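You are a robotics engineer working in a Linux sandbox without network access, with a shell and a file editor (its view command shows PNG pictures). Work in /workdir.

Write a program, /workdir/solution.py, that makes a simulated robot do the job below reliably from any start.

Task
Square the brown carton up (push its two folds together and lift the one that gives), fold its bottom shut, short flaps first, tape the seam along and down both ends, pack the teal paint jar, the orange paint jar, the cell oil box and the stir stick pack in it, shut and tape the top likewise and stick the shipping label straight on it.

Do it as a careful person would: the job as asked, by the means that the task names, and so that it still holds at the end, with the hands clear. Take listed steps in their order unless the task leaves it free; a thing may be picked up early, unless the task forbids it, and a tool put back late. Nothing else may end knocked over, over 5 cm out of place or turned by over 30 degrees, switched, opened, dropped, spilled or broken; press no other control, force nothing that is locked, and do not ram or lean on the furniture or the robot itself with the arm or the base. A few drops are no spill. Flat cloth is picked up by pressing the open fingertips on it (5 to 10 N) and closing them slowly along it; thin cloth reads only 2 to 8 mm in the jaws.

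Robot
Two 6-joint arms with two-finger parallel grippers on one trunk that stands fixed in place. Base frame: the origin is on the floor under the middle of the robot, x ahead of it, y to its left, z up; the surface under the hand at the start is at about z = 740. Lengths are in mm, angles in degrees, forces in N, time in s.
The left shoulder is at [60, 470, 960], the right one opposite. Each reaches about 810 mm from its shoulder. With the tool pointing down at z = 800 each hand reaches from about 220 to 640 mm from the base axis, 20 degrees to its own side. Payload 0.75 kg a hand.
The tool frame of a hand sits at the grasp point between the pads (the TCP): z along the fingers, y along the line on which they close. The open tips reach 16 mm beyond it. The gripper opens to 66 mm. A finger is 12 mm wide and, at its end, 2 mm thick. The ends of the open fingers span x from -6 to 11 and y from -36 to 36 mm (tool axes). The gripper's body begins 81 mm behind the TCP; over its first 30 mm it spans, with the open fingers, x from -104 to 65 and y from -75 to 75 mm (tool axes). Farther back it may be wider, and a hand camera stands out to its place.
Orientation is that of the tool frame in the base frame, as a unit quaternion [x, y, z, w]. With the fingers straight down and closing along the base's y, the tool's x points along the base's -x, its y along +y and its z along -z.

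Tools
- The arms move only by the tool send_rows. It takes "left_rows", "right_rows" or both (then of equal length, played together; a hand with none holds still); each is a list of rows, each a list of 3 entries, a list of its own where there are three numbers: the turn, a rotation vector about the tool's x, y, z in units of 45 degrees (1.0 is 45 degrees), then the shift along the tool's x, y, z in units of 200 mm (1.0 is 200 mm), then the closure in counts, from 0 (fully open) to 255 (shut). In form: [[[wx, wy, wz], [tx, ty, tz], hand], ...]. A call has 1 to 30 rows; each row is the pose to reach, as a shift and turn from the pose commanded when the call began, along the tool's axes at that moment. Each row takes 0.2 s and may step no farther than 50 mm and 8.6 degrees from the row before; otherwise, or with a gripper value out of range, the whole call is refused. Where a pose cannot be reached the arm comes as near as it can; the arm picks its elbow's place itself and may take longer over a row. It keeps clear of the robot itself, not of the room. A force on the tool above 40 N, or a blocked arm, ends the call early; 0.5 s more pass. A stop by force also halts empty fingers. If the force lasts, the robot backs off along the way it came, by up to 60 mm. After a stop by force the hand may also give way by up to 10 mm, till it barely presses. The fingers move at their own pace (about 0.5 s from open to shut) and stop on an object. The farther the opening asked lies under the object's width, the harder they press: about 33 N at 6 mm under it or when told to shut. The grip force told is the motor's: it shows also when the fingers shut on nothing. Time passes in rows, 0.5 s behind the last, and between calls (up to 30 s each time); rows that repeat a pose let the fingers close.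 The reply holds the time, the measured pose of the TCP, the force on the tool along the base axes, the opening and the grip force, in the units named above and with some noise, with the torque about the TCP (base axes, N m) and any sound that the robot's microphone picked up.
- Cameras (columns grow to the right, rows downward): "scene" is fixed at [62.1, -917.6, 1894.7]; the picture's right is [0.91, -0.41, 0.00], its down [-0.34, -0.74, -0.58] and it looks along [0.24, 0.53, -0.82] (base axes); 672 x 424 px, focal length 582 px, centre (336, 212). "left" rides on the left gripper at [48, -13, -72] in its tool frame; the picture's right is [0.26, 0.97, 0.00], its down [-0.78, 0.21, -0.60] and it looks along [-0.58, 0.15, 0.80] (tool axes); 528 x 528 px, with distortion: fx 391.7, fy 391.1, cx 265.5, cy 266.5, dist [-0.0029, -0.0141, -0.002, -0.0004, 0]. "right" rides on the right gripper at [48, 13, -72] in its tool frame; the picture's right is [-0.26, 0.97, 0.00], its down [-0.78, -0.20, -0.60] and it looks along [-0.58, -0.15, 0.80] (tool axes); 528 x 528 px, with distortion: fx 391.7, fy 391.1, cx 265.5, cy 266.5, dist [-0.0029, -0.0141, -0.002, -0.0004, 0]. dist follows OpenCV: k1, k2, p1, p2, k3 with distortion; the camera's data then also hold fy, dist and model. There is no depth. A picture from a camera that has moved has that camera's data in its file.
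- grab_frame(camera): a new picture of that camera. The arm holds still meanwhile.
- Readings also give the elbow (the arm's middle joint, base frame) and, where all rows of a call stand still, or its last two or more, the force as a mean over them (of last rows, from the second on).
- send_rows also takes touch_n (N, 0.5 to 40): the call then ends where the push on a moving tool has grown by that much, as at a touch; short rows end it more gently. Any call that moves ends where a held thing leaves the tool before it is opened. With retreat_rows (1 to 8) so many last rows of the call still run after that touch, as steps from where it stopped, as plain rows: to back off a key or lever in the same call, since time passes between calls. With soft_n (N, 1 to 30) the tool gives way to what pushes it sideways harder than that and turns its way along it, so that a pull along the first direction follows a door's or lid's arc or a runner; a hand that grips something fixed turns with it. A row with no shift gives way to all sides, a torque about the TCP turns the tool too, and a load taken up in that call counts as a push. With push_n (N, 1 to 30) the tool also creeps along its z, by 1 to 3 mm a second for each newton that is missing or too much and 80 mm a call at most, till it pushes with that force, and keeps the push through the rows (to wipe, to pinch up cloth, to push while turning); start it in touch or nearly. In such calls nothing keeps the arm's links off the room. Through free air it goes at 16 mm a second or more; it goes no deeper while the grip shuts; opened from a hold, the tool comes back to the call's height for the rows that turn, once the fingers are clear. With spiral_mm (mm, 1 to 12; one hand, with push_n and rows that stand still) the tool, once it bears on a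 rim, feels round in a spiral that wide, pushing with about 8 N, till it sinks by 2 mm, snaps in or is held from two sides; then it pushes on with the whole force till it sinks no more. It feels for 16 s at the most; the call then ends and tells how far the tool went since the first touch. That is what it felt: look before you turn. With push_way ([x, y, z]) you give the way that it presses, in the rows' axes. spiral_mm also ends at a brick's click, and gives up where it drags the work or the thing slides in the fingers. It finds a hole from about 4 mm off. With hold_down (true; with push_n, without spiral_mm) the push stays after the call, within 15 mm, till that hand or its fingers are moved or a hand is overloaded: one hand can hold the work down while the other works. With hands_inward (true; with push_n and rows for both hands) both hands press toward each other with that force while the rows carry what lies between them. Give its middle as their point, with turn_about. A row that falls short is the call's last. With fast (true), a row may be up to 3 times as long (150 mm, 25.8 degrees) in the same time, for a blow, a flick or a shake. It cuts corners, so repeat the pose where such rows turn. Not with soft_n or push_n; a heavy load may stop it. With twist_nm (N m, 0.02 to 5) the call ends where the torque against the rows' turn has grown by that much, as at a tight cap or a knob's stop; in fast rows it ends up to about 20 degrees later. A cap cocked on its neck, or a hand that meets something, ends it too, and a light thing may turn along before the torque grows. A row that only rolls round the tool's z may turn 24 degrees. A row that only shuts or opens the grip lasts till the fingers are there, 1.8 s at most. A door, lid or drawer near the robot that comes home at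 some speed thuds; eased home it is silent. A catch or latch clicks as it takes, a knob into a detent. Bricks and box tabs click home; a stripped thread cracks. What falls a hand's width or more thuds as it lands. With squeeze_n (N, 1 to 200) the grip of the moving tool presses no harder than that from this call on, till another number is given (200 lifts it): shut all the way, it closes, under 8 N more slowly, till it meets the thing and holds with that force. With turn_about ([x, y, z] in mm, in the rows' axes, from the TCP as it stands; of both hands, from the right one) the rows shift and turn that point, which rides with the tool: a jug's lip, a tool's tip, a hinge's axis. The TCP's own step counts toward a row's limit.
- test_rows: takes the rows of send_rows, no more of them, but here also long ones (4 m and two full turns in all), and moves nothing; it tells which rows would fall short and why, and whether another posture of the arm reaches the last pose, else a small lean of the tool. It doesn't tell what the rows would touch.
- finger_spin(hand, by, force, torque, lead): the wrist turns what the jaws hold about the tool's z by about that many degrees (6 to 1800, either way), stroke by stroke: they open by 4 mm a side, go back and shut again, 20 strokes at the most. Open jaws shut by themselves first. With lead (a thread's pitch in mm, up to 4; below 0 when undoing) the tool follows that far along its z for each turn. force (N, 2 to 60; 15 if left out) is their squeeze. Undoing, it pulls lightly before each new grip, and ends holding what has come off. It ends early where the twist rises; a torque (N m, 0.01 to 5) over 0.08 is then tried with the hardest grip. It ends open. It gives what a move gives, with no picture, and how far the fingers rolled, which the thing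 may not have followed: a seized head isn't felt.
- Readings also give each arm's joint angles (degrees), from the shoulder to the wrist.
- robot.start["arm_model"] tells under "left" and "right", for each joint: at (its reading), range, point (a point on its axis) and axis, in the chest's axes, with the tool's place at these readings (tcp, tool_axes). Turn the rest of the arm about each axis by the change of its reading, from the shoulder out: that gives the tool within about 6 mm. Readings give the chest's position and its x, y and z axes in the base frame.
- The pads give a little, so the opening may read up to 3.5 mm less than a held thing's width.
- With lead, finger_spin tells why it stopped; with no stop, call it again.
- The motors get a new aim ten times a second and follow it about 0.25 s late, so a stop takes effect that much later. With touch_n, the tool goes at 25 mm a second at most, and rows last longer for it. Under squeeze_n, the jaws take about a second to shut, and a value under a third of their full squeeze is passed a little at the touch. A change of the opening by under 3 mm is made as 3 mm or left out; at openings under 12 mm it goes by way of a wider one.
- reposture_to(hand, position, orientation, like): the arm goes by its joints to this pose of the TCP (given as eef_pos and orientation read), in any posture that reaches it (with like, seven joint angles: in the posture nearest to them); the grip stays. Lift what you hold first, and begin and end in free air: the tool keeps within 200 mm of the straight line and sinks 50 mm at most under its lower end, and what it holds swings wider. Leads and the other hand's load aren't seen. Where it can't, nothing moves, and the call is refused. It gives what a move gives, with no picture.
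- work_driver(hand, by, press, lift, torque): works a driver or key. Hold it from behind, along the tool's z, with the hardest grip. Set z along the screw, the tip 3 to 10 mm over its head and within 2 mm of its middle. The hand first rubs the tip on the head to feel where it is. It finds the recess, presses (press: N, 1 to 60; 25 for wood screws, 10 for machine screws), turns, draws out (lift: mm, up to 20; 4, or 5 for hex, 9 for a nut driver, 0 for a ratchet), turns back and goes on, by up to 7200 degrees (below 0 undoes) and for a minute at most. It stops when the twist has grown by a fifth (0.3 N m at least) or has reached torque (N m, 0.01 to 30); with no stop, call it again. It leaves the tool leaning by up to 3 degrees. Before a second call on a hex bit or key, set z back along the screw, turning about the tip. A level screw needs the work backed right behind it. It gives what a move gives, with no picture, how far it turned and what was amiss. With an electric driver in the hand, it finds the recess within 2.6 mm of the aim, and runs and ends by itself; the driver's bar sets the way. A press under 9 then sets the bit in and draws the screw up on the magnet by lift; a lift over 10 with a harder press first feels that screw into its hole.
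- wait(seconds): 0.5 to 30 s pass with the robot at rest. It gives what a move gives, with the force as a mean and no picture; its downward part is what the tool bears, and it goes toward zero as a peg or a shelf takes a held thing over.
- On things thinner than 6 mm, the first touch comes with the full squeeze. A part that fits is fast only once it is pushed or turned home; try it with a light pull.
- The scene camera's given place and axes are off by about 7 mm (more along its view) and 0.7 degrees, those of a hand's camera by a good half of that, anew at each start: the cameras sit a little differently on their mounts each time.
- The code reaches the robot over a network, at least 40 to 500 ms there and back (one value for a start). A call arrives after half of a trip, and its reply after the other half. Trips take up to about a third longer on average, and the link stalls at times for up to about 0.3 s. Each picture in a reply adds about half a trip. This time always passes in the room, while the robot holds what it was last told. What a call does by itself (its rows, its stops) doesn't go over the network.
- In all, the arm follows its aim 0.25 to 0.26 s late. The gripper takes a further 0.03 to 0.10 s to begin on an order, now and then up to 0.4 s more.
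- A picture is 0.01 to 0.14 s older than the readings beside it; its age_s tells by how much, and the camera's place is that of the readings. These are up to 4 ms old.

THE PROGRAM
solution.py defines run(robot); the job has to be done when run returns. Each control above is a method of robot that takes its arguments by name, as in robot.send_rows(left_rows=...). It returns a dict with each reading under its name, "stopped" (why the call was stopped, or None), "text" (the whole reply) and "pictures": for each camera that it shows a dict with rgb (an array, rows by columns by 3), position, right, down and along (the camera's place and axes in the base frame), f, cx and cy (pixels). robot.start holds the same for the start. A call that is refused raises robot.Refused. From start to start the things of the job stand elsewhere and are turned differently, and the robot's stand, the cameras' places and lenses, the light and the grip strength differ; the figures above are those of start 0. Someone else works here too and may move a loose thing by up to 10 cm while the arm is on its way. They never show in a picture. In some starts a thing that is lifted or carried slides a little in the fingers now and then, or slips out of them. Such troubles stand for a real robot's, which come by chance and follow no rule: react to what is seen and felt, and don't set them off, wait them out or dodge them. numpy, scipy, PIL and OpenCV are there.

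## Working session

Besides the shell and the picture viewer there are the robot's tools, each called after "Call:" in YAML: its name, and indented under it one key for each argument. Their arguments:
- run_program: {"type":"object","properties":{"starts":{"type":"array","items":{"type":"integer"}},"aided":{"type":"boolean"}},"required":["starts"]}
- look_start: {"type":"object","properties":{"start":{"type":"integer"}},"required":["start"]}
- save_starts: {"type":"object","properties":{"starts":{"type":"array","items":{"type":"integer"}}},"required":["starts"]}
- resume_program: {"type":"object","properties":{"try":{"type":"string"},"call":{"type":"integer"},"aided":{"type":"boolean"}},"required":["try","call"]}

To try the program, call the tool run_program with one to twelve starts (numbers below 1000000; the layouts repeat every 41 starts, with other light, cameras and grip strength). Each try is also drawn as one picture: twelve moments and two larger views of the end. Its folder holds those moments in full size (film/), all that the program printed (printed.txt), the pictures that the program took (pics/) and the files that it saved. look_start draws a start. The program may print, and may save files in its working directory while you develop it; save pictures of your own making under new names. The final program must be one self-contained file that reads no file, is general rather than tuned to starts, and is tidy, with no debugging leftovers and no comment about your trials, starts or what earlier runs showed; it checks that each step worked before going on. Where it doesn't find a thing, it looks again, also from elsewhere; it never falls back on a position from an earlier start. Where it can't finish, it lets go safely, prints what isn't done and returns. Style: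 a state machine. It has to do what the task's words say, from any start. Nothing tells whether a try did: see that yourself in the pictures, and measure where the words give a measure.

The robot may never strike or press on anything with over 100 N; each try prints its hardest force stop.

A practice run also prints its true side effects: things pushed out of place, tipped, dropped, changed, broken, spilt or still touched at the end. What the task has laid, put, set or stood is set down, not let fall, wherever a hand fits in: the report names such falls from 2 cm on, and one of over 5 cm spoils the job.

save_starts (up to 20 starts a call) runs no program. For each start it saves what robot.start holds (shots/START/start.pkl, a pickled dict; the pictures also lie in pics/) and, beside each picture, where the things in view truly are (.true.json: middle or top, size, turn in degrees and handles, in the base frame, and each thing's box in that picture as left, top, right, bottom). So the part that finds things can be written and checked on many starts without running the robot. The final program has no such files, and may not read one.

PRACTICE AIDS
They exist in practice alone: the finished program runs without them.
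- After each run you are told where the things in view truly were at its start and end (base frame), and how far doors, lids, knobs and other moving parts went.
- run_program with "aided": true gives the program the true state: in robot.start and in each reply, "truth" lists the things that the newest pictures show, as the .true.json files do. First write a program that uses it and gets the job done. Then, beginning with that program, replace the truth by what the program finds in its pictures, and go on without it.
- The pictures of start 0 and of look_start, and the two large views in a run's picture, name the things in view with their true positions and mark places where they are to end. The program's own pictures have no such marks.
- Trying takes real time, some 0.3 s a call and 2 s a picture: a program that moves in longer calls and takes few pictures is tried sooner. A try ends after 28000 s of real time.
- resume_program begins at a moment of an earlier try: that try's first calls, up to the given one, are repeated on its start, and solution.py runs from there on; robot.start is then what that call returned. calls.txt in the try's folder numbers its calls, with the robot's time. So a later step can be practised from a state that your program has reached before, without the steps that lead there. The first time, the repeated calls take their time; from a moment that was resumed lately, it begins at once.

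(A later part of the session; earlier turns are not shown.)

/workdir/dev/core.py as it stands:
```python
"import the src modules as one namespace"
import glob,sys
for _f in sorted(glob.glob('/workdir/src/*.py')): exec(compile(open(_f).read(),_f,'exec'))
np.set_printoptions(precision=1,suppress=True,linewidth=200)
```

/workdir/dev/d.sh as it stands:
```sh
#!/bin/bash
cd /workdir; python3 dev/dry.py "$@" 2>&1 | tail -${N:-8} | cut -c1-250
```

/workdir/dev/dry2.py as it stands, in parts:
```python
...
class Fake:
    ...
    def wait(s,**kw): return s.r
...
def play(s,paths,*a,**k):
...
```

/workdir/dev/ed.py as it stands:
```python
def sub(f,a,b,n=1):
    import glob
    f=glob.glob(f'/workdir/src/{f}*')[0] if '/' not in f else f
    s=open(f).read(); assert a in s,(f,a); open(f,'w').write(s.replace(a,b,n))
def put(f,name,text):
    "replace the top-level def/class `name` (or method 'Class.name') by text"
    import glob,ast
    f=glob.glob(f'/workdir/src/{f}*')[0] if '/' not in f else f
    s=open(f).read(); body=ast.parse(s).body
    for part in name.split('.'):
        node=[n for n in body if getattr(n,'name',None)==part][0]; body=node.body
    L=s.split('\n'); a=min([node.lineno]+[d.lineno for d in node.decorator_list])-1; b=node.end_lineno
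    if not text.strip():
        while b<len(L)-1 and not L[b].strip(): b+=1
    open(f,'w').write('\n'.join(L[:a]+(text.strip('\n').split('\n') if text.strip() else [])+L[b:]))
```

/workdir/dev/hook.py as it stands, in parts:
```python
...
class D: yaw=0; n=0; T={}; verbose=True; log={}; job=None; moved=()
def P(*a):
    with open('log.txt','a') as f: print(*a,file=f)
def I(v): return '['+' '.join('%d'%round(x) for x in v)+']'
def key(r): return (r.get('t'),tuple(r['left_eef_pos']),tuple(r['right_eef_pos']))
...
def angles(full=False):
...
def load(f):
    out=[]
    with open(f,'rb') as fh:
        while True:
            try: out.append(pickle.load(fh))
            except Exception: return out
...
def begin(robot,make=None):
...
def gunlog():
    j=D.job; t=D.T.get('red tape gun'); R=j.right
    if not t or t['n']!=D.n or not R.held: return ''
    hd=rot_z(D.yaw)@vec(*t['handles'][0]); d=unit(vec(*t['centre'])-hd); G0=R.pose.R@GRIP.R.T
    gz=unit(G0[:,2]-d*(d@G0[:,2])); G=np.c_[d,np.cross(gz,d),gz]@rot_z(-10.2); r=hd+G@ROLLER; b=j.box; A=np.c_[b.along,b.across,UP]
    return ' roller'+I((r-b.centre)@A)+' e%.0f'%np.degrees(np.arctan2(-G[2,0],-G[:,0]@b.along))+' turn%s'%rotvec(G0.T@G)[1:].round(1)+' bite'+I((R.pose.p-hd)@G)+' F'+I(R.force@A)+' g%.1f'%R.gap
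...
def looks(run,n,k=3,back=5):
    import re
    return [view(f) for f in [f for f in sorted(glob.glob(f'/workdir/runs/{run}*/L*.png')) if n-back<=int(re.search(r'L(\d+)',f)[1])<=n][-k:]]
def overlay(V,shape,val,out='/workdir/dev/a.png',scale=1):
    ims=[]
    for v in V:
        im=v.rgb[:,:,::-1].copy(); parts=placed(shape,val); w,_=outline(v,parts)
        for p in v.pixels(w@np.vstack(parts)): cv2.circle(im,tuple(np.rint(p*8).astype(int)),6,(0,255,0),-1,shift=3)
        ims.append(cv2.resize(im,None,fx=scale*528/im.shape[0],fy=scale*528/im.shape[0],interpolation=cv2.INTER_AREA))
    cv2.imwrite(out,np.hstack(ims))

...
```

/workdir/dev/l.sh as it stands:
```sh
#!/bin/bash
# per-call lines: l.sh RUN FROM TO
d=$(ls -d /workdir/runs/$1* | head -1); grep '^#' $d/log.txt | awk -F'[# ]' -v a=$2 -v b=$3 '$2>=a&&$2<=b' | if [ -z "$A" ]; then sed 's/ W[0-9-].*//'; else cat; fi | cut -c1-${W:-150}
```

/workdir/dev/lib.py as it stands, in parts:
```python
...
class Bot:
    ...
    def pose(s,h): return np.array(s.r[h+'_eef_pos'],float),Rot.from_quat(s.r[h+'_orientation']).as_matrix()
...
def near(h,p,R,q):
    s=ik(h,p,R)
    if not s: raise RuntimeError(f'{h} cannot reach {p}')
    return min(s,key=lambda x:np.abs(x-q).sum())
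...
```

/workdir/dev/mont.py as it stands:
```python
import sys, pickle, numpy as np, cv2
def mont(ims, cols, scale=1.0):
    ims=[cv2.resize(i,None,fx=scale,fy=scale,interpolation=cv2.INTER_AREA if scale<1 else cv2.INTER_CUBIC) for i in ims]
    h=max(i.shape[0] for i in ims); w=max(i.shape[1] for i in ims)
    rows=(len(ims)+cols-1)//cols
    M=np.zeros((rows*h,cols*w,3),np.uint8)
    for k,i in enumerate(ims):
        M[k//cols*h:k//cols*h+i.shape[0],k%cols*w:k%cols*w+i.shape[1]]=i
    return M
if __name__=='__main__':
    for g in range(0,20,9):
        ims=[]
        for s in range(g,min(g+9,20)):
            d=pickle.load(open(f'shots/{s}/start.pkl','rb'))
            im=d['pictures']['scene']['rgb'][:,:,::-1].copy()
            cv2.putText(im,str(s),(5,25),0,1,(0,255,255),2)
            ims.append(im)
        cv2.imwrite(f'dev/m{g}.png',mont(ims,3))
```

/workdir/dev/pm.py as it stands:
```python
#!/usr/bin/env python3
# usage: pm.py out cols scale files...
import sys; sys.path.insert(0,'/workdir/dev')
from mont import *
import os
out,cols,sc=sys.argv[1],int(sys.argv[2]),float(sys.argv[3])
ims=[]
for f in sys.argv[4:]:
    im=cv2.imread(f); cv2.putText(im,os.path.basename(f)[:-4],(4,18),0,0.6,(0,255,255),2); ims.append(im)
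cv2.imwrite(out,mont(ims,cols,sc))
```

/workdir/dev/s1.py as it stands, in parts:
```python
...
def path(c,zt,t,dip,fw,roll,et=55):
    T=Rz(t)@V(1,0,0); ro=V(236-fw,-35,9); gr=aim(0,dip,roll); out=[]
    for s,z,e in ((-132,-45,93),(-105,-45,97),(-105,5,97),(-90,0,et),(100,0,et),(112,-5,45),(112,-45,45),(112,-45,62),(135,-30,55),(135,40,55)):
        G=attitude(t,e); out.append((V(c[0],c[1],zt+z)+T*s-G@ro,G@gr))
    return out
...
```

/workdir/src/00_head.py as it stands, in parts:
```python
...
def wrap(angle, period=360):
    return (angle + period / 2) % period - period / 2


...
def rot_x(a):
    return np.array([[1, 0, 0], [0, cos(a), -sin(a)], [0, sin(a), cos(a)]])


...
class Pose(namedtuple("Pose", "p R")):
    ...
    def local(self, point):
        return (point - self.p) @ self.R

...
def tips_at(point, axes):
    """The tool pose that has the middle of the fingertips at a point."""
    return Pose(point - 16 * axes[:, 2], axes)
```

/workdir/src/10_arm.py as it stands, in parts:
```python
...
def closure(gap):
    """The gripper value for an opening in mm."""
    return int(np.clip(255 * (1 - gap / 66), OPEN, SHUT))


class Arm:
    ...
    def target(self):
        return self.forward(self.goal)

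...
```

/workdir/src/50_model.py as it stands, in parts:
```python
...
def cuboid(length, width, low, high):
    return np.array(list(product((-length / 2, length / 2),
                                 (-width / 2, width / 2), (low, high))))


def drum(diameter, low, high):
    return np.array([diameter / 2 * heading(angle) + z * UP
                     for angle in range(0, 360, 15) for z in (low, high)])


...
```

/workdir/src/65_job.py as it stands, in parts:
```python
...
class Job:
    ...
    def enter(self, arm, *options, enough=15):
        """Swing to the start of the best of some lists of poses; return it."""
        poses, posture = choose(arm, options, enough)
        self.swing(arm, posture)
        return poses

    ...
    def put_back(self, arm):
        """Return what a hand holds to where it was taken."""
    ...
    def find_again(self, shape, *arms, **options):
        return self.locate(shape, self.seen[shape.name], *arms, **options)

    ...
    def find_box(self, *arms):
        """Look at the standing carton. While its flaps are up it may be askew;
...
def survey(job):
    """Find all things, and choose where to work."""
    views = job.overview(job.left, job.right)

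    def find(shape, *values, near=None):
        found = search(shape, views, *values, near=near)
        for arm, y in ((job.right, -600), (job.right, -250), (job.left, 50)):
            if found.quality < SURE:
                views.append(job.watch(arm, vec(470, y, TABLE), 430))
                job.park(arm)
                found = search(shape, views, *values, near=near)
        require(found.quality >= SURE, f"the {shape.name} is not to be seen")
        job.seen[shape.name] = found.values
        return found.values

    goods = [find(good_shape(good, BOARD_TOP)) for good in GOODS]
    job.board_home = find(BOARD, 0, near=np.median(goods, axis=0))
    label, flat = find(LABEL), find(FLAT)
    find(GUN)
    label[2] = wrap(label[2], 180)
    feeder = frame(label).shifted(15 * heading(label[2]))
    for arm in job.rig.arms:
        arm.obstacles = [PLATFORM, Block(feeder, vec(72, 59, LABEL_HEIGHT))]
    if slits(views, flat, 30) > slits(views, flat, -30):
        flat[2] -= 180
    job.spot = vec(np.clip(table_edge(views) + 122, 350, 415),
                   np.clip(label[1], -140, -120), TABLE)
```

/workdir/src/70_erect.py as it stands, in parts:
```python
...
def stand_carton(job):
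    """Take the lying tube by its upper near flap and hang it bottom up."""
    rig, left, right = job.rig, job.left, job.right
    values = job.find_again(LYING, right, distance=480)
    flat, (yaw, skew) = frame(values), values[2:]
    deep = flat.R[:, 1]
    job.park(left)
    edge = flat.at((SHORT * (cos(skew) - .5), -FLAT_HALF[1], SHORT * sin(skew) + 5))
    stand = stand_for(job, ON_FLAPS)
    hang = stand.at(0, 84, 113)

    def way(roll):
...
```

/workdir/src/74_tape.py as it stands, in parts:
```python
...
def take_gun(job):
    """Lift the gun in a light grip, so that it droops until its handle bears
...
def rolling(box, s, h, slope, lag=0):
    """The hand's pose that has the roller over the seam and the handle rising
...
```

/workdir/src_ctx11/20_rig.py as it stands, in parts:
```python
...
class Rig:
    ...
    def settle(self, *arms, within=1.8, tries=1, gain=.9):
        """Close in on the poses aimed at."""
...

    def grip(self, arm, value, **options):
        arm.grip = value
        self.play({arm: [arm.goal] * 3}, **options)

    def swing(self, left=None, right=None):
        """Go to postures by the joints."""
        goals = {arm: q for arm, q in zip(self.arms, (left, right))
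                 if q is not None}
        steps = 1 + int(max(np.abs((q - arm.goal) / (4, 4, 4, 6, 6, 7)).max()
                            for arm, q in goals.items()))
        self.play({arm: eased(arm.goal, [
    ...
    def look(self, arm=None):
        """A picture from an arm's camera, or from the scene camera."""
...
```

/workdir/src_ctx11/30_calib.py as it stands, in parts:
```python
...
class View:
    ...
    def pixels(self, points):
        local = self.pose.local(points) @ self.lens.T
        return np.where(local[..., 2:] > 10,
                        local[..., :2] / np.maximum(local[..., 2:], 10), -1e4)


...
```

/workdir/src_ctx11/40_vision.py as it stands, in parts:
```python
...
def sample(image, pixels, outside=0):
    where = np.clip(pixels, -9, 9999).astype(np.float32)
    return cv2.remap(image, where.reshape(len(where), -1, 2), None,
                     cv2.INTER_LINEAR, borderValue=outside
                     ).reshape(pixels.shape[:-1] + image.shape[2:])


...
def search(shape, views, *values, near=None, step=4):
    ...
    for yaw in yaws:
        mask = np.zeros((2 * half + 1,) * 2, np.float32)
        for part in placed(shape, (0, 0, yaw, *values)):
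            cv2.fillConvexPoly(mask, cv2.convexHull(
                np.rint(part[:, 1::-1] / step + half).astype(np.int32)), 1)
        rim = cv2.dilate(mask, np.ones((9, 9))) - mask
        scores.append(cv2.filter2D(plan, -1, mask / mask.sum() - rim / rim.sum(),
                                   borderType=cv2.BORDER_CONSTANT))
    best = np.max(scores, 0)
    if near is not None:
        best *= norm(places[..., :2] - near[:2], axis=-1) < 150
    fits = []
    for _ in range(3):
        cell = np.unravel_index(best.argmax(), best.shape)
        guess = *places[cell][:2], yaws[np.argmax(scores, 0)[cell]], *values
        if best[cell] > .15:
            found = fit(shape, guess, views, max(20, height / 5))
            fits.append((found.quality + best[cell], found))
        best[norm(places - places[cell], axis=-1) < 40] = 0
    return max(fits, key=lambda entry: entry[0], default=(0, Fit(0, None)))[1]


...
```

View /workdir/dev/a.png

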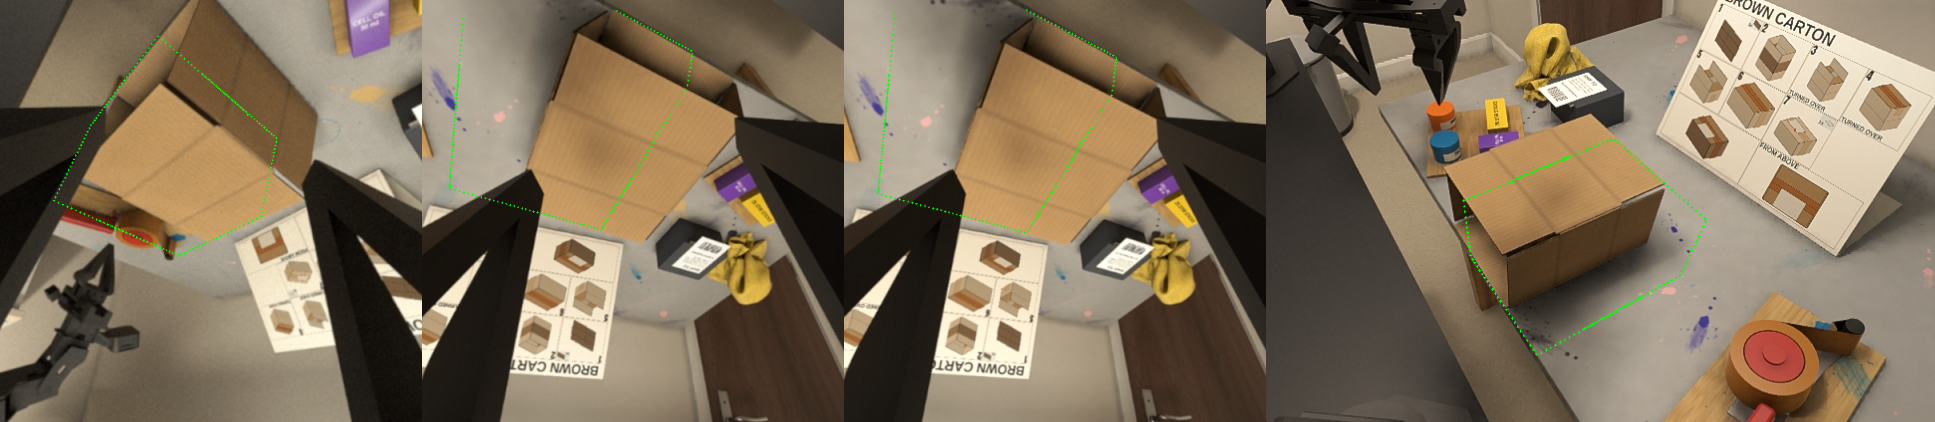

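```bash
cd /workdir && python3 - <<'E'
import sys; sys.path.insert(0,'dev')
from ed import *
sub('70','job.find_again(LYING, right, distance=480)','job.find_again(LYING, left, right, distance=480)')
sub('40','''    best = np.max(scores, 0)
    if near is not None:
        best *= norm(places[..., :2] - near[:2], axis=-1) < 150
''','''    if near is not None:
        scores = (np.array(scores) * (norm(places[..., :2] - near[:2], axis=-1) < 150)
                  - .2 * (abs(wrap(yaws - near[2], shape.period)) > 45)[:, None, None])
    best = np.max(scores, 0)
''')
sub('65','near=np.median(goods, axis=0))','near=(*np.median(goods, axis=0)[:2], goods[3][2]))')
E
cat > dev/t.py <<'E'
from hook import *
ims=[]
for s,n in((102,365),(106,792),(112,422),(115,401),(115,938),(83,766)):
    v=looks(f'119_start{s}',n,1,2)[0]; j=pickle.loads([x for x in load(f'/workdir/runs/119_start{s}/states.bin') if x[0]<=n][-1][2])[0]; b=j.box
    e=(1 if v.arm.name=='left' else -1)*HALF_LONG
    px=v.pixels(np.array([[b.at(e,m+k,-25) for k in range(-9,10,2)] for m in(0,-48,48)])); c=sample(v.rgb,px).mean(1); print(s,n,v.arm.name,c.round().tolist(),(c[:,2]/c[:,0]).round(2).tolist())
    im=v.rgb[:,:,::-1].copy()
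    for p in px.reshape(-1,2): cv2.circle(im,tuple(p.astype(int)),1,(0,255,0),-1)
    ims.append(im[:330,40:500])
cv2.imwrite('a.png',np.vstack([np.hstack(ims[:3]),np.hstack(ims[3:])]))
E
cd dev; python3 t.py
```

```text
102 365 right [[149.0, 99.0, 60.0], [129.0, 96.0, 59.0], [136.0, 101.0, 63.0]] [0.41, 0.46, 0.47]
106 792 left [[76.0, 56.0, 36.0], [61.0, 44.0, 27.0], [82.0, 60.0, 39.0]] [0.47, 0.45, 0.48]
112 422 right [[113.0, 76.0, 47.0], [101.0, 76.0, 48.0], [101.0, 76.0, 49.0]] [0.42, 0.48, 0.49]
115 401 left [[70.0, 51.0, 32.0], [73.0, 54.0, 35.0], [72.0, 52.0, 33.0]] [0.46, 0.47, 0.46]
115 938 left [[67.0, 49.0, 31.0], [64.0, 47.0, 30.0], [72.0, 52.0, 33.0]] [0.47, 0.47, 0.46]
83 766 left [[73.0, 46.0, 23.0], [66.0, 46.0, 26.0], [73.0, 51.0, 29.0]] [0.32, 0.4, 0.4]
```

View /workdir/dev/a.png

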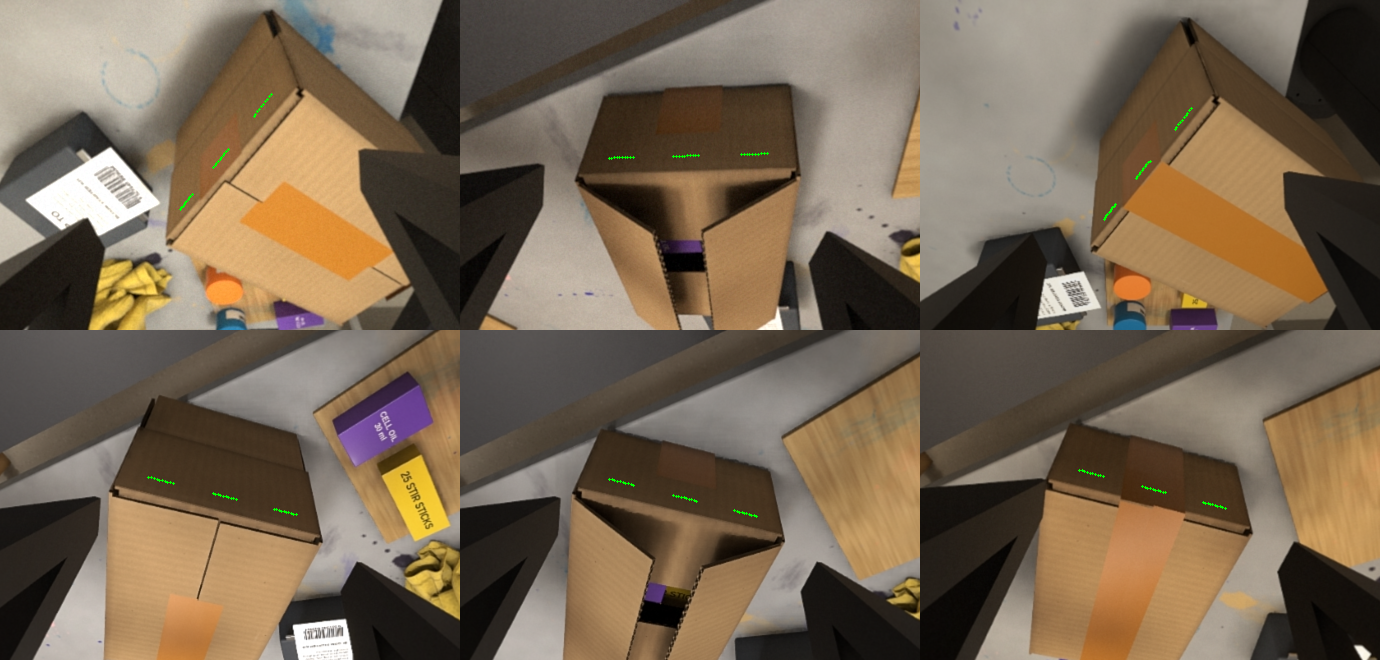

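```bash
cd /workdir && for s in 83 89 102 106 112 115; do echo "# $s"; grep -E "^   gun|heard|TROUBLE.*tape|== tape" runs/119_start$s/log.txt | awk '/heard/{ if($0~/rip/) r=r" "$2; else if($0~/snap/) r=r" S"$2; next} {if(r!="")print "     h"r; r=""; print}' | sed 's/ W[0-9-].*//; s/TROUBLE//' | awk '/^     h/{n=NF-1; printf " h%d[%s..%s]",n,$2,$NF; next}{printf "\n%s",substr($0,1,100)}' | tr -s ' '; echo; done
```

```text
# 83

== tape bottom @255 h4[290..298]
 gun 298 roller[-58 4 11] e66 turn[-0.6 1.6] bite[39 2 0] F[-3 -5 0] g21.7 h8[304..315]
 gun 316 roller[122 0 -73] e42 turn[-1.6 -6. ] bite[38 1 -1] F[7 0 0] g23.4 h1[S320..S320]
== tape top @686 h5[721..730]
 gun 730 roller[-59 14 8] e65 turn[1.2 1.9] bite[36 2 4] F[-2 -6 0] g21.7 h9[735..747]
 gun 747 roller[121 12 -73] e41 turn[ 1.3 -5.7] bite[35 1 2] F[9 1 0] g23.4 h1[S751..S751]
! 766 tape top: the tape does not reach down both ends ['74:144', '00:24']
== tape top @770 h5[803..812]
 gun 812 roller[-57 5 8] e66 turn[-0.3 1.2] bite[38 2 1] F[-3 -6 1] g21.7 h9[818..830]
 gun 830 roller[123 -1 -73] e42 turn[-1.8 -6.5] bite[37 2 -1] F[7 0 0] g23.4
# 89

== tape bottom @239 h3[277..285]
 gun 285 roller[-54 -9 10] e66 turn[-0.6 1.4] bite[42 1 -11] F[-2 -4 1] g21.7 h6[290..301]
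 gun 302 roller[120 -6 -64] e41 turn[-1.6 -5.2] bite[42 -2 -8] F[7 1 0] g22.8
# 102

== tape bottom @279 h3[318..326]
 gun 326 roller[-53 -2 10] e68 turn[-0.5 0.8] bite[40 -3 -4] F[0 10 4] g21.8 h7[331..343]
 gun 344 roller[117 1 -67] e41 turn[-0.2 -5.6] bite[38 -5 -6] F[7 0 0] g23.0 h1[S345..S345]
! 365 tape bottom: the tape does not reach down both ends ['74:144', '00:24']
== tape bottom @369 h3[406..408]
 gun 414 roller[-49 -3 10] e68 turn[-0.6 0.7] bite[42 -3 -4] F[0 8 -1] g21.8 h3[S420..428]
 gun 431 roller[103 3 4] e24 turn[-2.9 6.6] bite[42 -2 -7] F[22 1 22] g23.0
! 434 tape bottom: stopped in row 7 (right hand): the arm was blocked; the commanded pose is now th h1[S437..S437]
== tape bottom @449 h5[499..507]
 gun 507 roller[-53 -5 11] e67 turn[-1.3 1.3] bite[40 -3 -6] F[-1 9 1] g21.8 h9[508..524]
 gun 525 roller[119 -6 -69] e42 turn[-1.7 -6.3] bite[37 -5 -8] F[8 0 0] g23.0 h1[S526..S526]
! 546 tape bottom: the tape does not reach down both ends ['74:144', '00:24']
# 106

== tape bottom @308 h6[344..352]
 gun 352 roller[-58 -6 10] e67 turn[-1.9 0.9] bite[36 -3 -6] F[-2 1 6] g21.9 h8[358..369]
 gun 370 roller[116 -2 -72] e41 turn[-1.2 -5.9] bite[35 -3 -4] F[6 0 0] g23.1 h1[S374..S374]
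== tape top @711
 gun 756 roller[-64 -17 8] e66 turn[-3.7 0.4] bite[33 -3 -9] F[-2 -5 6] g21.9
 gun 773 roller[120 -18 -77] e43 turn[-4.6 -6.9] bite[31 -2 -8] F[4 -3 0] g23.4
! 792 tape top: the tape does not reach down both ends ['74:144', '00:24']
== tape top @796
! 827 tape top: the tape gun is not held ['74:133', '74:48', '65:10', '00:24']
== tape top @831 h6[865..874]
 gun 874 roller[-73 -12 8] e62 turn[-2.7 5.7] bite[26 -2 -8] F[-1 0 4] g22.8 h9[879..891]
 gun 891 roller[118 -17 -84] e44 turn[-4.6 -8. ] bite[23 -2 -7] F[8 0 0] g24.0
# 112

== tape bottom @340 h4[377..384]
 gun 384 roller[-39 4 10] e68 turn[-0.5 1. ] bite[38 2 -1] F[0 7 4] g21.8 h8[390..401]
 gun 402 roller[118 4 -72] e41 turn[-0.3 -5.9] bite[35 0 -2] F[6 1 1] g23.5 h1[S406..S406]
! 422 tape bottom: the tape does not reach down both ends ['74:144', '00:24']
== tape bottom @426 h4[461..469]
 gun 469 roller[-43 5 10] e67 turn[-0.5 1.3] bite[39 2 0] F[0 11 7] g21.8 h8[475..486]
 gun 487 roller[121 5 -73] e42 turn[ 0.3 -5.9] bite[37 0 -2] F[6 -2 -1] g23.2 h1[S488..S488]
! 505 tape bottom: the tape does not reach down both ends ['74:144', '00:24']
== tape bottom @509 h4[557..564]
 gun 564 roller[-48 6 10] e67 turn[0.8 1.3] bite[41 2 0] F[-1 10 2] g21.8 h7[570..581]
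 gun 582 roller[120 9 -69] e41 turn[ 0.2 -5.7] bite[39 0 -1] F[7 0 -1] g23.2 h1[S583..S583]
! 600 tape bottom: the tape does not reach down both ends ['74:144', '00:24']
# 115

== tape bottom @321 h2[363..364]
 gun 364 roller[-58 21 11] e67 turn[3.1 1.1] bite[39 -4 5] F[-3 -7 -3] g21.8 h3[370..S374]
 gun 382 roller[117 23 -67] e41 turn[ 3. -5.9] bite[36 -5 5] F[7 -1 0] g23.0
! 401 tape bottom: the tape does not reach down both ends ['74:144', '00:24']
== tape bottom @405 h5[438..446]
 gun 446 roller[-57 0 10] e67 turn[-1. 1.1] bite[38 -3 -1] F[-3 -6 -4] g21.8 h8[452..463]
 gun 464 roller[116 1 -69] e41 turn[-1.1 -6. ] bite[36 -4 -1] F[7 0 0] g23.0 h1[S468..S468]
== tape top @858
 gun 902 roller[-56 31 10] e67 turn[5.5 1.2] bite[39 -3 9] F[-3 -6 -1] g21.8
 gun 919 roller[118 38 -67] e41 turn[ 6. -5.1] bite[36 -5 10] F[7 -1 0] g22.7
! 938 tape top: the tape does not reach down both ends ['74:144', '00:24']
== tape top @942
 gun 983 roller[-55 26 9] e67 turn[4.6 1.3] bite[40 -4 8] F[-3 -5 -2] g21.8
 gun 1001 roller[67 41 10] e20 turn[2.3 8.3] bite[38 -2 8] F[4 2 17] g24.0
! 1020 tape top: the tape does not reach down both ends ['74:144', '00:24']
== tape top @1024 h4[1058..1067]
 gun 1067 roller[-57 17 9] e67 turn[2.5 1.2] bite[39 -3 5] F[-1 -5 2] g21.8 h2[1072..S1075]
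 gun 1084 roller[104 25 3] e23 turn[-0.6 7.4] bite[40 -1 6] F[21 0 22] g23.0
! 1087 tape top: stopped in row 4 (right hand): the arm was blocked; the commanded pose is now the 
```

```bash
cd /workdir && cat > dev/exp.py <<'E'
from hook import *
def run(robot):
    j=begin(robot); D.top=True; rig,left,right=j.rig,j.left,j.right
    j.find_box(); box=j.box
    for k in range(2):
        D.gun=1; take_gun(j)
        j.enter(right,[rolling(box,-165,50,90)]+[rolling(box,*key[:4]) for key in NEAR_END+ALONG+FAR_END]); D.gun=0
        left.grip=OPEN
        j.enter(left,[tips_at(box.at(62,0,85),box.aim(180,42))]); rig.settle(left)
        rig.look(left); P(gunlog()); rig.look(); P(gunlog())
        j.put_back(right)
    rig.wait()
E
dev/d.sh 119_start115 858; sed -n 855,860p runs/119_start115/calls.txt; dev/l.sh 119_start115 855 858
```

```text
dry end 910
855 1577.3 s send_rows
856 1580.4 s send_rows
857 1580.4 s grab_frame
858 1584.5 s send_rows
859 1584.6 s grab_frame
860 1584.8 s grab_frame
#855 l [381 -30 922] e[-1 1 -1] F[11 -10 -2] g0 r [315 -199 923] e[-2 0 -2] F[4 3 -4] g0
#856 l [229 62 1086] e[1 1 0] F[3 -8 3] g66
#858 r [216 -232 1120] e[0 0 0] F[1 1 -3] g66
```

Call:
resume_program:
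  try: "119_start115"
  call: 321
  aided: true

```text
start 115: the program ran to its end; ended at 726 s after 50 calls; force stops 0; side effects: order board was pushed out of place; picture: runs/120_start115/film.png
truly, at the start (base frame, mm): brown carton middle [436.0, -271.0, 742.0], turned 1.0 degrees; teal paint jar middle [302.0, 136.0, 769.0], turned 14.0 degrees; brown carton inside top [437.0, -316.0, 818.0], turned 1.0 degrees; orange paint jar middle [399.0, 160.0, 769.0], turned 14.0 degrees; cell oil box middle [312.0, 35.0, 766.0], turned 14.0 degrees; stir stick pack middle [412.0, 60.0, 761.0], turned 14.0 degrees; shipping label middle [578.0, -34.0, 815.0], turned -101.0 degrees; brown carton left wall middle [406.0, -271.0, 748.0], turned to 2.0 degrees (shut 90.0, open 0.0); order board middle [364.0, 95.0, 744.0], turned 14.0 degrees; brown carton left bottom flap middle [407.0, -356.0, 748.0], turned to 0.0 degrees (shut 90.0, open 0.0); brown carton left top flap middle [405.0, -186.0, 748.0], turned to 0.0 degrees (shut 90.0, open 0.0); brown carton front bottom flap middle [437.0, -360.0, 742.0], turned to 0.0 degrees (shut 90.0, open 0.0); brown carton front top flap middle [435.0, -182.0, 742.0], turned to 0.0 degrees (shut 90.0, open 0.0); brown carton back wall middle [586.0, -269.0, 751.0], turned to 178.0 degrees (shut 90.0, open 0.0); brown carton back bottom flap middle [587.0, -358.0, 751.0], turned to 0.0 degrees (shut 90.0, open 0.0); brown carton back top flap middle [585.0, -181.0, 751.0], turned to 0.0 degrees (shut 90.0, open 0.0)
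truly, at the end (base frame, mm): brown carton middle [295.0, -179.0, 866.0], turned -39.0 degrees; teal paint jar middle [303.0, 193.0, 769.0], turned 13.0 degrees; brown carton inside top [343.0, -119.0, 911.0], turned -39.0 degrees; orange paint jar middle [402.0, 215.0, 769.0], turned 13.0 degrees; stir stick pack middle [412.0, 115.0, 761.0], turned 13.0 degrees; shipping label middle [578.0, -34.0, 815.0], turned -101.0 degrees; brown carton left bottom flap middle [289.0, -77.0, 913.0], turned to 89.7 degrees (shut 90.0, open 0.0); brown carton front bottom flap middle [313.0, -157.0, 942.0], turned to 48.6 degrees (shut 90.0, open 0.0); brown carton back bottom flap middle [373.0, -84.0, 940.0], turned to 53.0 degrees (shut 90.0, open 0.0); red tape gun middle [446.0, -697.0, 777.0], turned 24.0 degrees; tape gun board middle [453.0, -703.0, 744.0], turned -69.0 degrees; brown carton right bottom flap middle [397.0, -162.0, 912.0], turned to 92.2 degrees (shut 90.0, open 0.0); brown carton back wall middle [392.0, -60.0, 866.0], turned to 90.8 degrees (shut 90.0, open 0.0); brown carton right wall middle [427.0, -186.0, 866.0], turned to 89.2 degrees (shut 90.0, open 0.0); brown carton front top flap middle [295.0, -178.0, 778.0], turned to 1.7 degrees (shut 90.0, open 0.0); brown carton right top flap middle [427.0, -186.0, 782.0], turned to 0.4 degrees (shut 90.0, open 0.0)
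truly, parts that move: brown carton left wall turns from 90 (shut) to 0 (open) degrees: 2 at the start, 2 to 135 on the way, 89.2 at the end; brown carton left bottom flap turns from 90 (shut) to 0 (open) degrees: 0 at the start, 0 to 160.5 on the way, 89.7 at the end; brown carton left top flap turns from 90 (shut) to 0 (open) degrees: 0 at the start, 0 to 0.4 on the way, 0.2 at the end; brown carton front bottom flap turns from 90 (shut) to 0 (open) degrees: 0 at the start, -3.7 to 90.4 on the way, 48.6 at the end; brown carton front top flap turns from 90 (shut) to 0 (open) degrees: 0 at the start, -0.9 to 4 on the way, 1.7 at the end; brown carton back wall turns from 90 (shut) to 0 (open) degrees: 178 at the start, 45 to 178 on the way, 90.8 at the end; brown carton back bottom flap turns from 90 (shut) to 0 (open) degrees: 0 at the start, -16.3 to 90.5 on the way, 53 at the end; brown carton back top flap turns from 90 (shut) to 0 (open) degrees: 0 at the start, -0.3 to 3.9 on the way, 0.5 at the end
```

```bash
cd /workdir; grep -E "roller|resumed|FAIL|gun|tape g" runs/120_start115/log.txt | cut -c1-150; ls runs/120_start115/*.png | sed 's/.*\///' | tr '\n' ' '
```

```text
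resumed from /workdir/runs/119_start115/states.bin 323 dist 0.5
  loc #331 tape g q89 [364 -748 23] d[0 1 0] 
  con #333 tape g q75 [363 -748 23] d[-1 1 0] 
#338  roller[-556 -276 -114] e44 turn[4.3 0.6] bite[34 1 -1] F[-2 1 -12] g21.8 r e[1 0 -2] W89 B:89,92,48,53
#339  roller[-556 -276 -112] e44 turn[4.3 0.5] bite[35 1 -1] F[-2 0 -11] g21.8 r e[0 0 -2] W89 B:89,92,48,53
#341  roller[-171 25 50] e90 turn[3.8 0.8] bite[42 -4 8] F[-2 5 -6] g21.8 r e[-1 -1 -4] W89 B:89,92,48,53
 roller[-169 26 51] e90 turn[4.4 0.2] bite[42 -4 8] F[-2 3 -8] g21.8
 roller[-169 26 51] e90 turn[4.4 0.2] bite[42 -4 8] F[-2 3 -8] g21.8
  loc #353 tape g q89 [364 -750 23] d[1 2 0] 
  con #355 tape g q76 [363 -751 23] d[0 1 0] 
#360  roller[-561 -268 -83] e33 turn[-2.4  1. ] bite[34 1 -10] F[-2 -1 -11] g21.8 r e[0 0 -2] W89 B:89,92,48,53
#361  roller[-561 -268 -84] e34 turn[-1.8  0.9] bite[34 1 -10] F[-3 0 -10] g21.8 r e[0 0 -1] W89 B:89,92,48,53
#363  roller[-170 -4 54] e90 turn[-2.2  0.1] bite[43 -4 -2] F[-2 3 -7] g21.8 r e[-1 0 -1] W89 B:89,92,48,53
 roller[-170 -4 54] e90 turn[-2.2  0.1] bite[43 -4 -2] F[-2 3 -6] g21.8
 roller[-170 -4 54] e90 turn[-2.2  0.1] bite[43 -4 -2] F[-2 3 -6] g21.8
L325_left.png L327_right.png L328_scene.png L330_right.png L331_scene.png L333_right.png L343_left.png L344_scene.png L352_right.png L353_scene.png L355_right.png L365_left.png L366_scene.png film.png 
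```

```bash
cd /workdir && python3 dev/pm.py dev/a.png 3 1 runs/120_start115/L343_left.png runs/120_start115/L365_left.png runs/120_start115/L344_scene.png; grep -E "^#3(3[4-9]|5[6-9]|6[01]) r" runs/120_start115/log.txt | cut -c1-70
```

```text
#334 r [409 -729 782] e[0 -1 0] F[-1 -1 3] g66 W89 B:89,92,48,53
#335 r [408 -728 766] e[-1 1 -1] F[-2 3 3] g66 W89 B:89,92,48,53
#336 r [409 -729 760] e[0 0 0] F[-2 2 4] g66 W89 B:89,92,48,53
#337 r [410 -730 760] e[1 -1 0] F[0 0 1] g41 W89 B:89,92,48,53
#338 r [408 -728 868] e[0 0 -2] F[2 -1 -12] g22 W89 B:89,92,48,53
#339 r [409 -729 868] e[0 0 -2] F[1 -1 -11] g22 W89 B:89,92,48,53
#356 r [408 -731 783] e[-1 0 1] F[0 -1 3] g66 W89 B:89,92,48,53
#357 r [408 -731 769] e[-1 0 1] F[0 0 3] g66 W89 B:89,92,48,53
#358 r [409 -732 760] e[0 -1 0] F[-3 3 4] g66 W89 B:89,92,48,53
#359 r [409 -732 758] e[0 -1 -2] F[-3 3 3] g22 W89 B:89,92,48,53
#360 r [409 -731 868] e[0 0 -2] F[1 -2 -11] g22 W89 B:89,92,48,53
#361 r [409 -731 869] e[0 0 -1] F[2 -1 -10] g22 W89 B:89,92,48,53
```

View /workdir/dev/a.png

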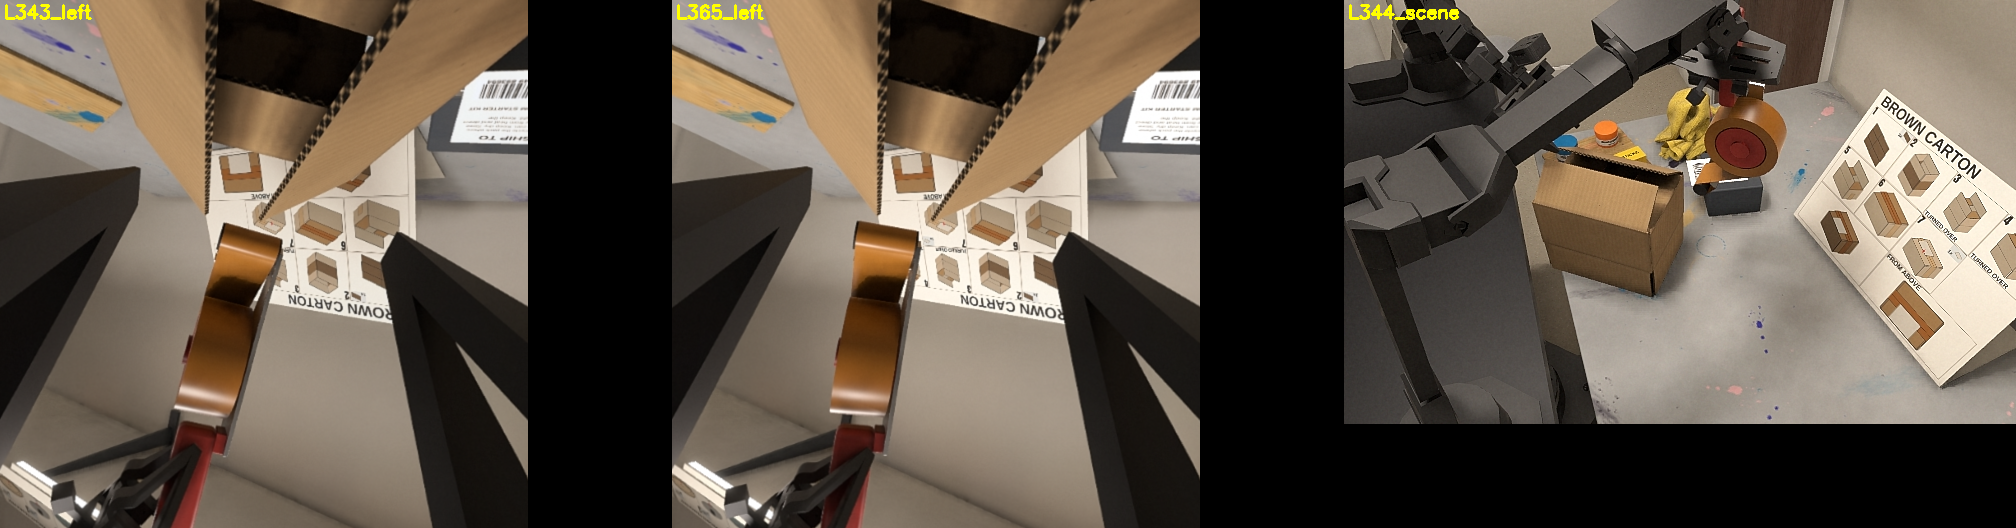

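```bash
cd /workdir && python3 - <<'E'
import sys; sys.path.insert(0,'dev')
from ed import *
put('20','Rig.grip','''
    def grip(self, arm, value, **options):
        """Move the fingers, and wait until they are there or stand still."""
        arm.grip = value
        for _ in range(3):
            before = arm.gap
            self.play({arm: [arm.goal] * 3}, **options)
            if abs(closure(arm.gap) - value) < 14 or abs(arm.gap - before) < 1.5:
                return
''')
E
cat > dev/t.py <<'E'
from hook import *
def hanging(lean,height):
    roll=drum(110,-24,24)+(132,26,0); strip=np.vstack([drum(24,-24,24)+ROLLER,cuboid(1,1,-24,24)+(160,20,0)])
    return [(p-ROLLER)@(rot_x(lean)@np.array([[0,-1,0],[0,0,1],[-1,0,0.]])).T+height*UP for p in (roll,strip)]
H=Shape('tape',TAPE,360,hanging); ims=[]
for n in (344,366):
    V=looks('120_start115',n,2,2); j=pickle.loads([x for x in load(f'/workdir/runs/120_start115/states.bin') if x[0]<=n][-1][2])[0]; b=j.box
    r=j.right.pose.at(GRIP.local(ROLLER)); g=(*r[:2],b.seam,0,r[2]-TABLE); A=np.c_[b.along,b.across,UP]
    print('nominal',(r-b.centre)@A,'dshift',vec(*j.dshift,0)@A)
    for vs in (V[:1],V):
        f=fit(H,g,vs,40,99); v=f.values; print(round(f.quality,2),(vec(*v[:2],TABLE+v[4])-b.centre)@A,v[2:4]-(b.seam,0))
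    overlay(V,H,v,scale=1.4); a=cv2.imread('a.png'); ims+=[a[270:650,150:450],a[50:430,1300:1600]]
cv2.imwrite('a.png',np.hstack(ims))
E
cd dev; python3 t.py
```

```text
nominal [-165.1   -2.4   46.5] dshift [ 3.6 -4.8  0. ]
0.64 [-228.6   23.4   40.3] [-3.2  1. ]
0.53 [-163.5   19.9   53.5] [ 1.  -3.3]
nominal [-165.6   -0.6   49.5] dshift [ 3.6 -4.8  0. ]
0.57 [-238.7   -9.1   41.7] [3.8 0.2]
0.54 [-168.1   -9.6   55.2] [1. 3.]
```

View /workdir/dev/a.png

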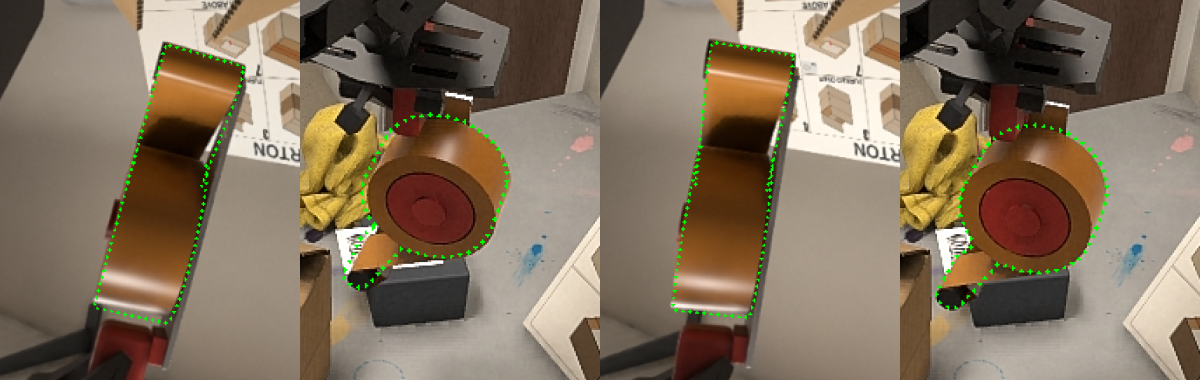

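```bash
cd /workdir && cat > dev/g.py <<'E'
"g.py RUN FROM TO: gun pose per call"
from hook import *
run,a,b=sys.argv[1],int(sys.argv[2]),int(sys.argv[3]); H={}
for l in open(f'/workdir/runs/{run}/log.txt'):
    if l.startswith('    heard'): H[int(l.split()[1])]=('rip' if 'rip' in l else '')+(' SNAP' if 'snap' in l else '')
for n,k,v in load(f'/workdir/runs/{run}/states.bin'):
    if a<=n<=b:
        D.job,D.n,D.T,_=pickle.loads(v); j=D.job; B=j.box; A=np.c_[B.along,B.across,UP]; R=j.right; t=D.T.get('inside')
        print(n,gunlog().replace(' bite',' b').replace('turn','t').replace('roller','r'),'e'+I((R.pose.at(R.pusher)-R.target.at(R.pusher))@A),angles(True).split(' in')[0].split()[-1],'box'+I((vec(*t['top'])-B.centre)@A[:,:2]) if t['n']==n else '',H.get(n,''))
E
cd dev; python3 g.py 119_start102 314 346;  python3 g.py 119_start102 414 431 | cut -c1-150
```

```text
314  r[-138 -1 -62] e93 t[-0.8  0.2] b[45 -2 -2] F[-8 13 -2] g21.8 e[1 -3 -4] B:92,94,90,90 box[0 3] 
315  r[-140 2 -59] e92 t[-0.5  0.5] b[44 -3 -3] F[-2 4 -9] g21.8 e[0 1 0] B:92,94,90,90 box[0 3] 
316  r[-121 2 -61] e94 t[-0.7 -0. ] b[44 -3 -3] F[-9 12 -2] g21.8 e[-2 1 -1] B:92,94,90,90 box[0 3] 
317  r[-122 0 -57] e92 t[-1.4  6.3] b[43 -1 -3] F[-1 -9 -8] g23.0 e[-2 2 0] B:92,94,90,90 box[0 3] 
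318  r[-121 -1 -38] e92 t[-1.4  6.5] b[43 -1 -3] F[-4 -2 -9] g23.0 e[-1 1 1] B:92,94,90,90 box[2 2] rip
319  r[-120 -1 -23] e93 t[-1.5  6.6] b[43 -2 -3] F[-2 -6 -7] g23.0 e[1 0 -1] B:92,94,90,90 box[3 3] 
320  r[-117 0 -6] e93 t[-1.1  6.1] b[43 -1 -3] F[1 -10 -9] g23.0 e[2 0 -1] B:92,94,90,90 box[3 3] rip
321  r[-123 0 -6] e93 t[-0.5  1.5] b[42 -2 -3] F[-7 13 1] g21.8 e[2 -2 -1] B:92,94,90,90 box[0 3] 
322  r[-121 -1 7] e88 t[-0.7  1.1] b[42 -3 -3] F[-4 6 -5] g21.8 e[2 -1 -4] B:92,94,90,90 box[0 3] 
323  r[-112 0 19] e80 t[-0.7  1.3] b[42 -3 -3] F[-4 13 1] g21.8 e[1 0 -1] B:92,94,90,90 box[0 3] 
324  r[-102 -1 11] e74 t[-0.7  1.6] b[41 -3 -3] F[-3 13 2] g21.8 e[2 -2 -4] B:92,94,90,90 box[0 3] 
325  r[-84 -4 10] e70 t[-0.6  1.2] b[41 -3 -4] F[-2 10 4] g21.8 e[1 -3 -3] B:92,94,90,90 box[0 3] 
326  r[-53 -2 10] e68 t[-0.5  0.8] b[40 -3 -4] F[0 10 4] g21.8 e[0 -2 -2] B:92,94,90,90 box[0 3] rip SNAP
327  r[-53 -3 10] e68 t[-0.4  0.7] b[40 -3 -5] F[0 9 4] g21.8 e[0 -3 -2] B:92,94,90,90 box[0 3] 
328  r[-53 -4 10] e67 t[-0.8  1. ] b[41 -3 -4] F[0 10 4] g21.8 e[0 -3 -2] B:92,94,90,90 box[0 3] 
329  r[-53 -3 10] e68 t[-0.4  0.7] b[40 -3 -4] F[0 11 4] g21.8 e[0 -3 -2] B:92,94,90,90 box[0 3] 
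330  r[-53 -4 10] e67 t[-0.8  1. ] b[41 -3 -4] F[1 10 4] g21.8 e[0 -3 -2] B:92,94,90,90 box[0 3] 
331  r[-53 -4 10] e67 t[-0.9  1.1] b[41 -3 -4] F[0 9 3] g21.8 e[1 -3 -2] B:92,94,90,90 box[0 3] rip
332  r[-23 0 10] e68 t[-0.5  0.9] b[40 -3 -5] F[-1 -8 -4] g21.8 e[1 0 -2] B:92,94,90,90 box[0 3] rip
333  r[15 -2 10] e67 t[-0.8  0.8] b[41 -3 -5] F[-3 -8 -5] g21.8 e[3 0 -2] B:92,94,90,90 box[0 3] rip
334  r[49 -2 10] e65 t[-0.5  0.8] b[40 -3 -6] F[-4 -7 -6] g21.8 e[3 0 -2] B:92,94,90,90 box[0 3] rip
335  r[79 -2 10] e61 t[-0.4  1.4] b[41 -3 -6] F[-6 -8 -7] g21.8 e[4 -1 -2] B:92,94,90,90 box[0 3] 
336  r[110 -2 9] e59 t[-0.6  0.7] b[41 -4 -6] F[-4 -5 -6] g21.8 e[7 0 -3] B:92,94,90,90 box[0 3] 
337  r[100 2 24] e54 t[-0.8  1. ] b[40 -3 -7] F[-5 -7 -8] g21.8 e[1 5 6] B:92,94,90,90 box[0 3] 
338  r[119 -1 18] e51 t[-0.9  0.1] b[40 -4 -7] F[-7 -8 -8] g21.8 e[0 3 5] B:92,94,90,90 box[0 3] 
339  r[120 0 -4] e44 t[-0.2  0.8] b[39 -4 -7] F[0 1 -1] g21.8 e[0 2 3] B:92,94,90,90 box[0 3] 
340  r[119 -1 -7] e41 t[-0.5 -0.8] b[39 -4 -7] F[-4 -6 -4] g21.8 e[5 2 2] B:92,94,90,90 box[0 3] 
341  r[118 3 -10] e42 t[-0.  -5.8] b[38 -5 -7] F[-2 -7 -6] g23.0 e[2 3 1] B:92,94,90,90 box[0 3] rip SNAP
342  r[117 1 -25] e41 t[-0.1 -5.5] b[39 -5 -7] F[7 0 1] g23.0 e[2 1 1] B:92,94,90,90 box[0 3] rip
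343  r[117 0 -43] e41 t[-0.6 -5.3] b[38 -5 -6] F[8 0 -1] g23.0 e[2 2 1] B:92,94,90,90 box[0 3] rip
344  r[117 1 -67] e41 t[-0.2 -5.6] b[38 -5 -6] F[7 0 0] g23.0 e[1 1 0] B:92,94,90,90 box[-1 3] 
345  r[119 -2 -63] e52 t[-1.4 -5.8] b[39 -5 -6] F[14 9 -2] g22.8 e[3 2 4] B:92,94,90,90 box[-1 3]  SNAP
346  r[-53 2 68] e71 t[ 0.  -2.9] b[39 -4 -4] F[1 -2 -6] g22.0 e[1 0 -2] B:92,94,90,90 box[-1 3] 
414  r[-49 -3 10] e68 t[-0.6  0.7] b[42 -3 -4] F[0 8 -1] g21.8 e[3 -3 -3] T:0,-,-,2 box[0 3] 
415  r[-49 -3 10] e68 t[-0.5  0.6] b[42 -4 -4] F[-1 10 2] g21.8 e[3 -3 -3] B:92,94,90,90 box[0 3] 
416  r[-49 -3 10] e68 t[-0.5  0.6] b[42 -4 -4] F[-1 9 1] g21.8 e[3 -3 -3] T:-,-,-,2 box[0 3] 
417  r[-49 -3 10] e68 t[-0.5  0.6] b[42 -4 -4] F[0 10 1] g21.8 e[3 -3 -3] T:-,-,-,2 box[0 3] 
418  r[-50 -2 10] e68 t[-0.2  1. ] b[42 -3 -4] F[0 9 0] g21.8 e[3 -3 -3] T:-,-,-,2 box[0 3] 
419  r[-21 -1 10] e68 t[-0.8  0.7] b[42 -3 -4] F[-2 -9 -6] g21.8 e[1 0 -3] T:-,-,-,2 box[0 3] 
420  r[16 -1 10] e67 t[-0.5  0.6] b[42 -3 -5] F[-2 -9 -7] g21.8 e[3 -1 -3] T:-,-,-,2 box[0 3]  SNAP
421  r[54 -1 10] e65 t[-0.6  0.5] b[42 -3 -5] F[-3 -6 -5] g21.8 e[5 0 -3] T:-,-,-,2 box[0 3] 
422  r[83 -3 10] e62 t[-0.4  0.6] b[42 -3 -7] F[-5 -9 -9] g21.8 e[5 -1 -2] T:-,-,-,2 box[0 3] 
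423  r[107 -2 10] e59 t[-0.7  0.7] b[42 -3 -6] F[-6 -9 -8] g21.8 e[4 0 -3] T:-,-,-,2 box[0 3] 
424  r[98 2 26] e54 t[-0.6  0.4] b[41 -4 -7] F[-5 -7 -8] g21.8 e[-3 5 9] T:-,-,-,2 box[0 3] 
425  r[114 1 23] e50 t[-0.5  1. ] b[41 -3 -7] F[-8 -7 -8] g21.8 e[-3 4 7] T:-,-,-,2 box[0 3] 
426  r[119 -1 -1] e44 t[-0.6  0.4] b[41 -4 -7] F[0 1 0] g21.8 e[-2 3 6] T:-,-,-,2 box[0 3] rip
427  r[117 0 -2] e40 t[-0.3 -0. ] b[40 -4 -7] F[1 -2 -2] g21.8 e[5 2 4] T:-,-,-,2 box[0 3] 
428  r[111 1 4] e38 t[-1.2 -3.3] b[41 -4 -7] F[0 -7 -3] g22.2 e[-1 5 9] T:-,-,-,1 box[-1 3] rip
429  r[110 2 4] e35 t[-2.  -2.1] b[40 -4 -7] F[11 1 10] g22.0 e[1 10 22] T:-,-,-,1 box[-1 3] 
430  r[111 2 5] e30 t[-2.6  1.6] b[42 -4 -6] F[16 2 17] g21.8 e[9 11 31] T:-,-,-,1 box[-1 3] 
431  r[103 3 4] e24 t[-2.9  6.6] b[42 -2 -7] F[22 1 22] g23.0 e[10 13 39] T:-,-,-,4 box[-8 11] 
```

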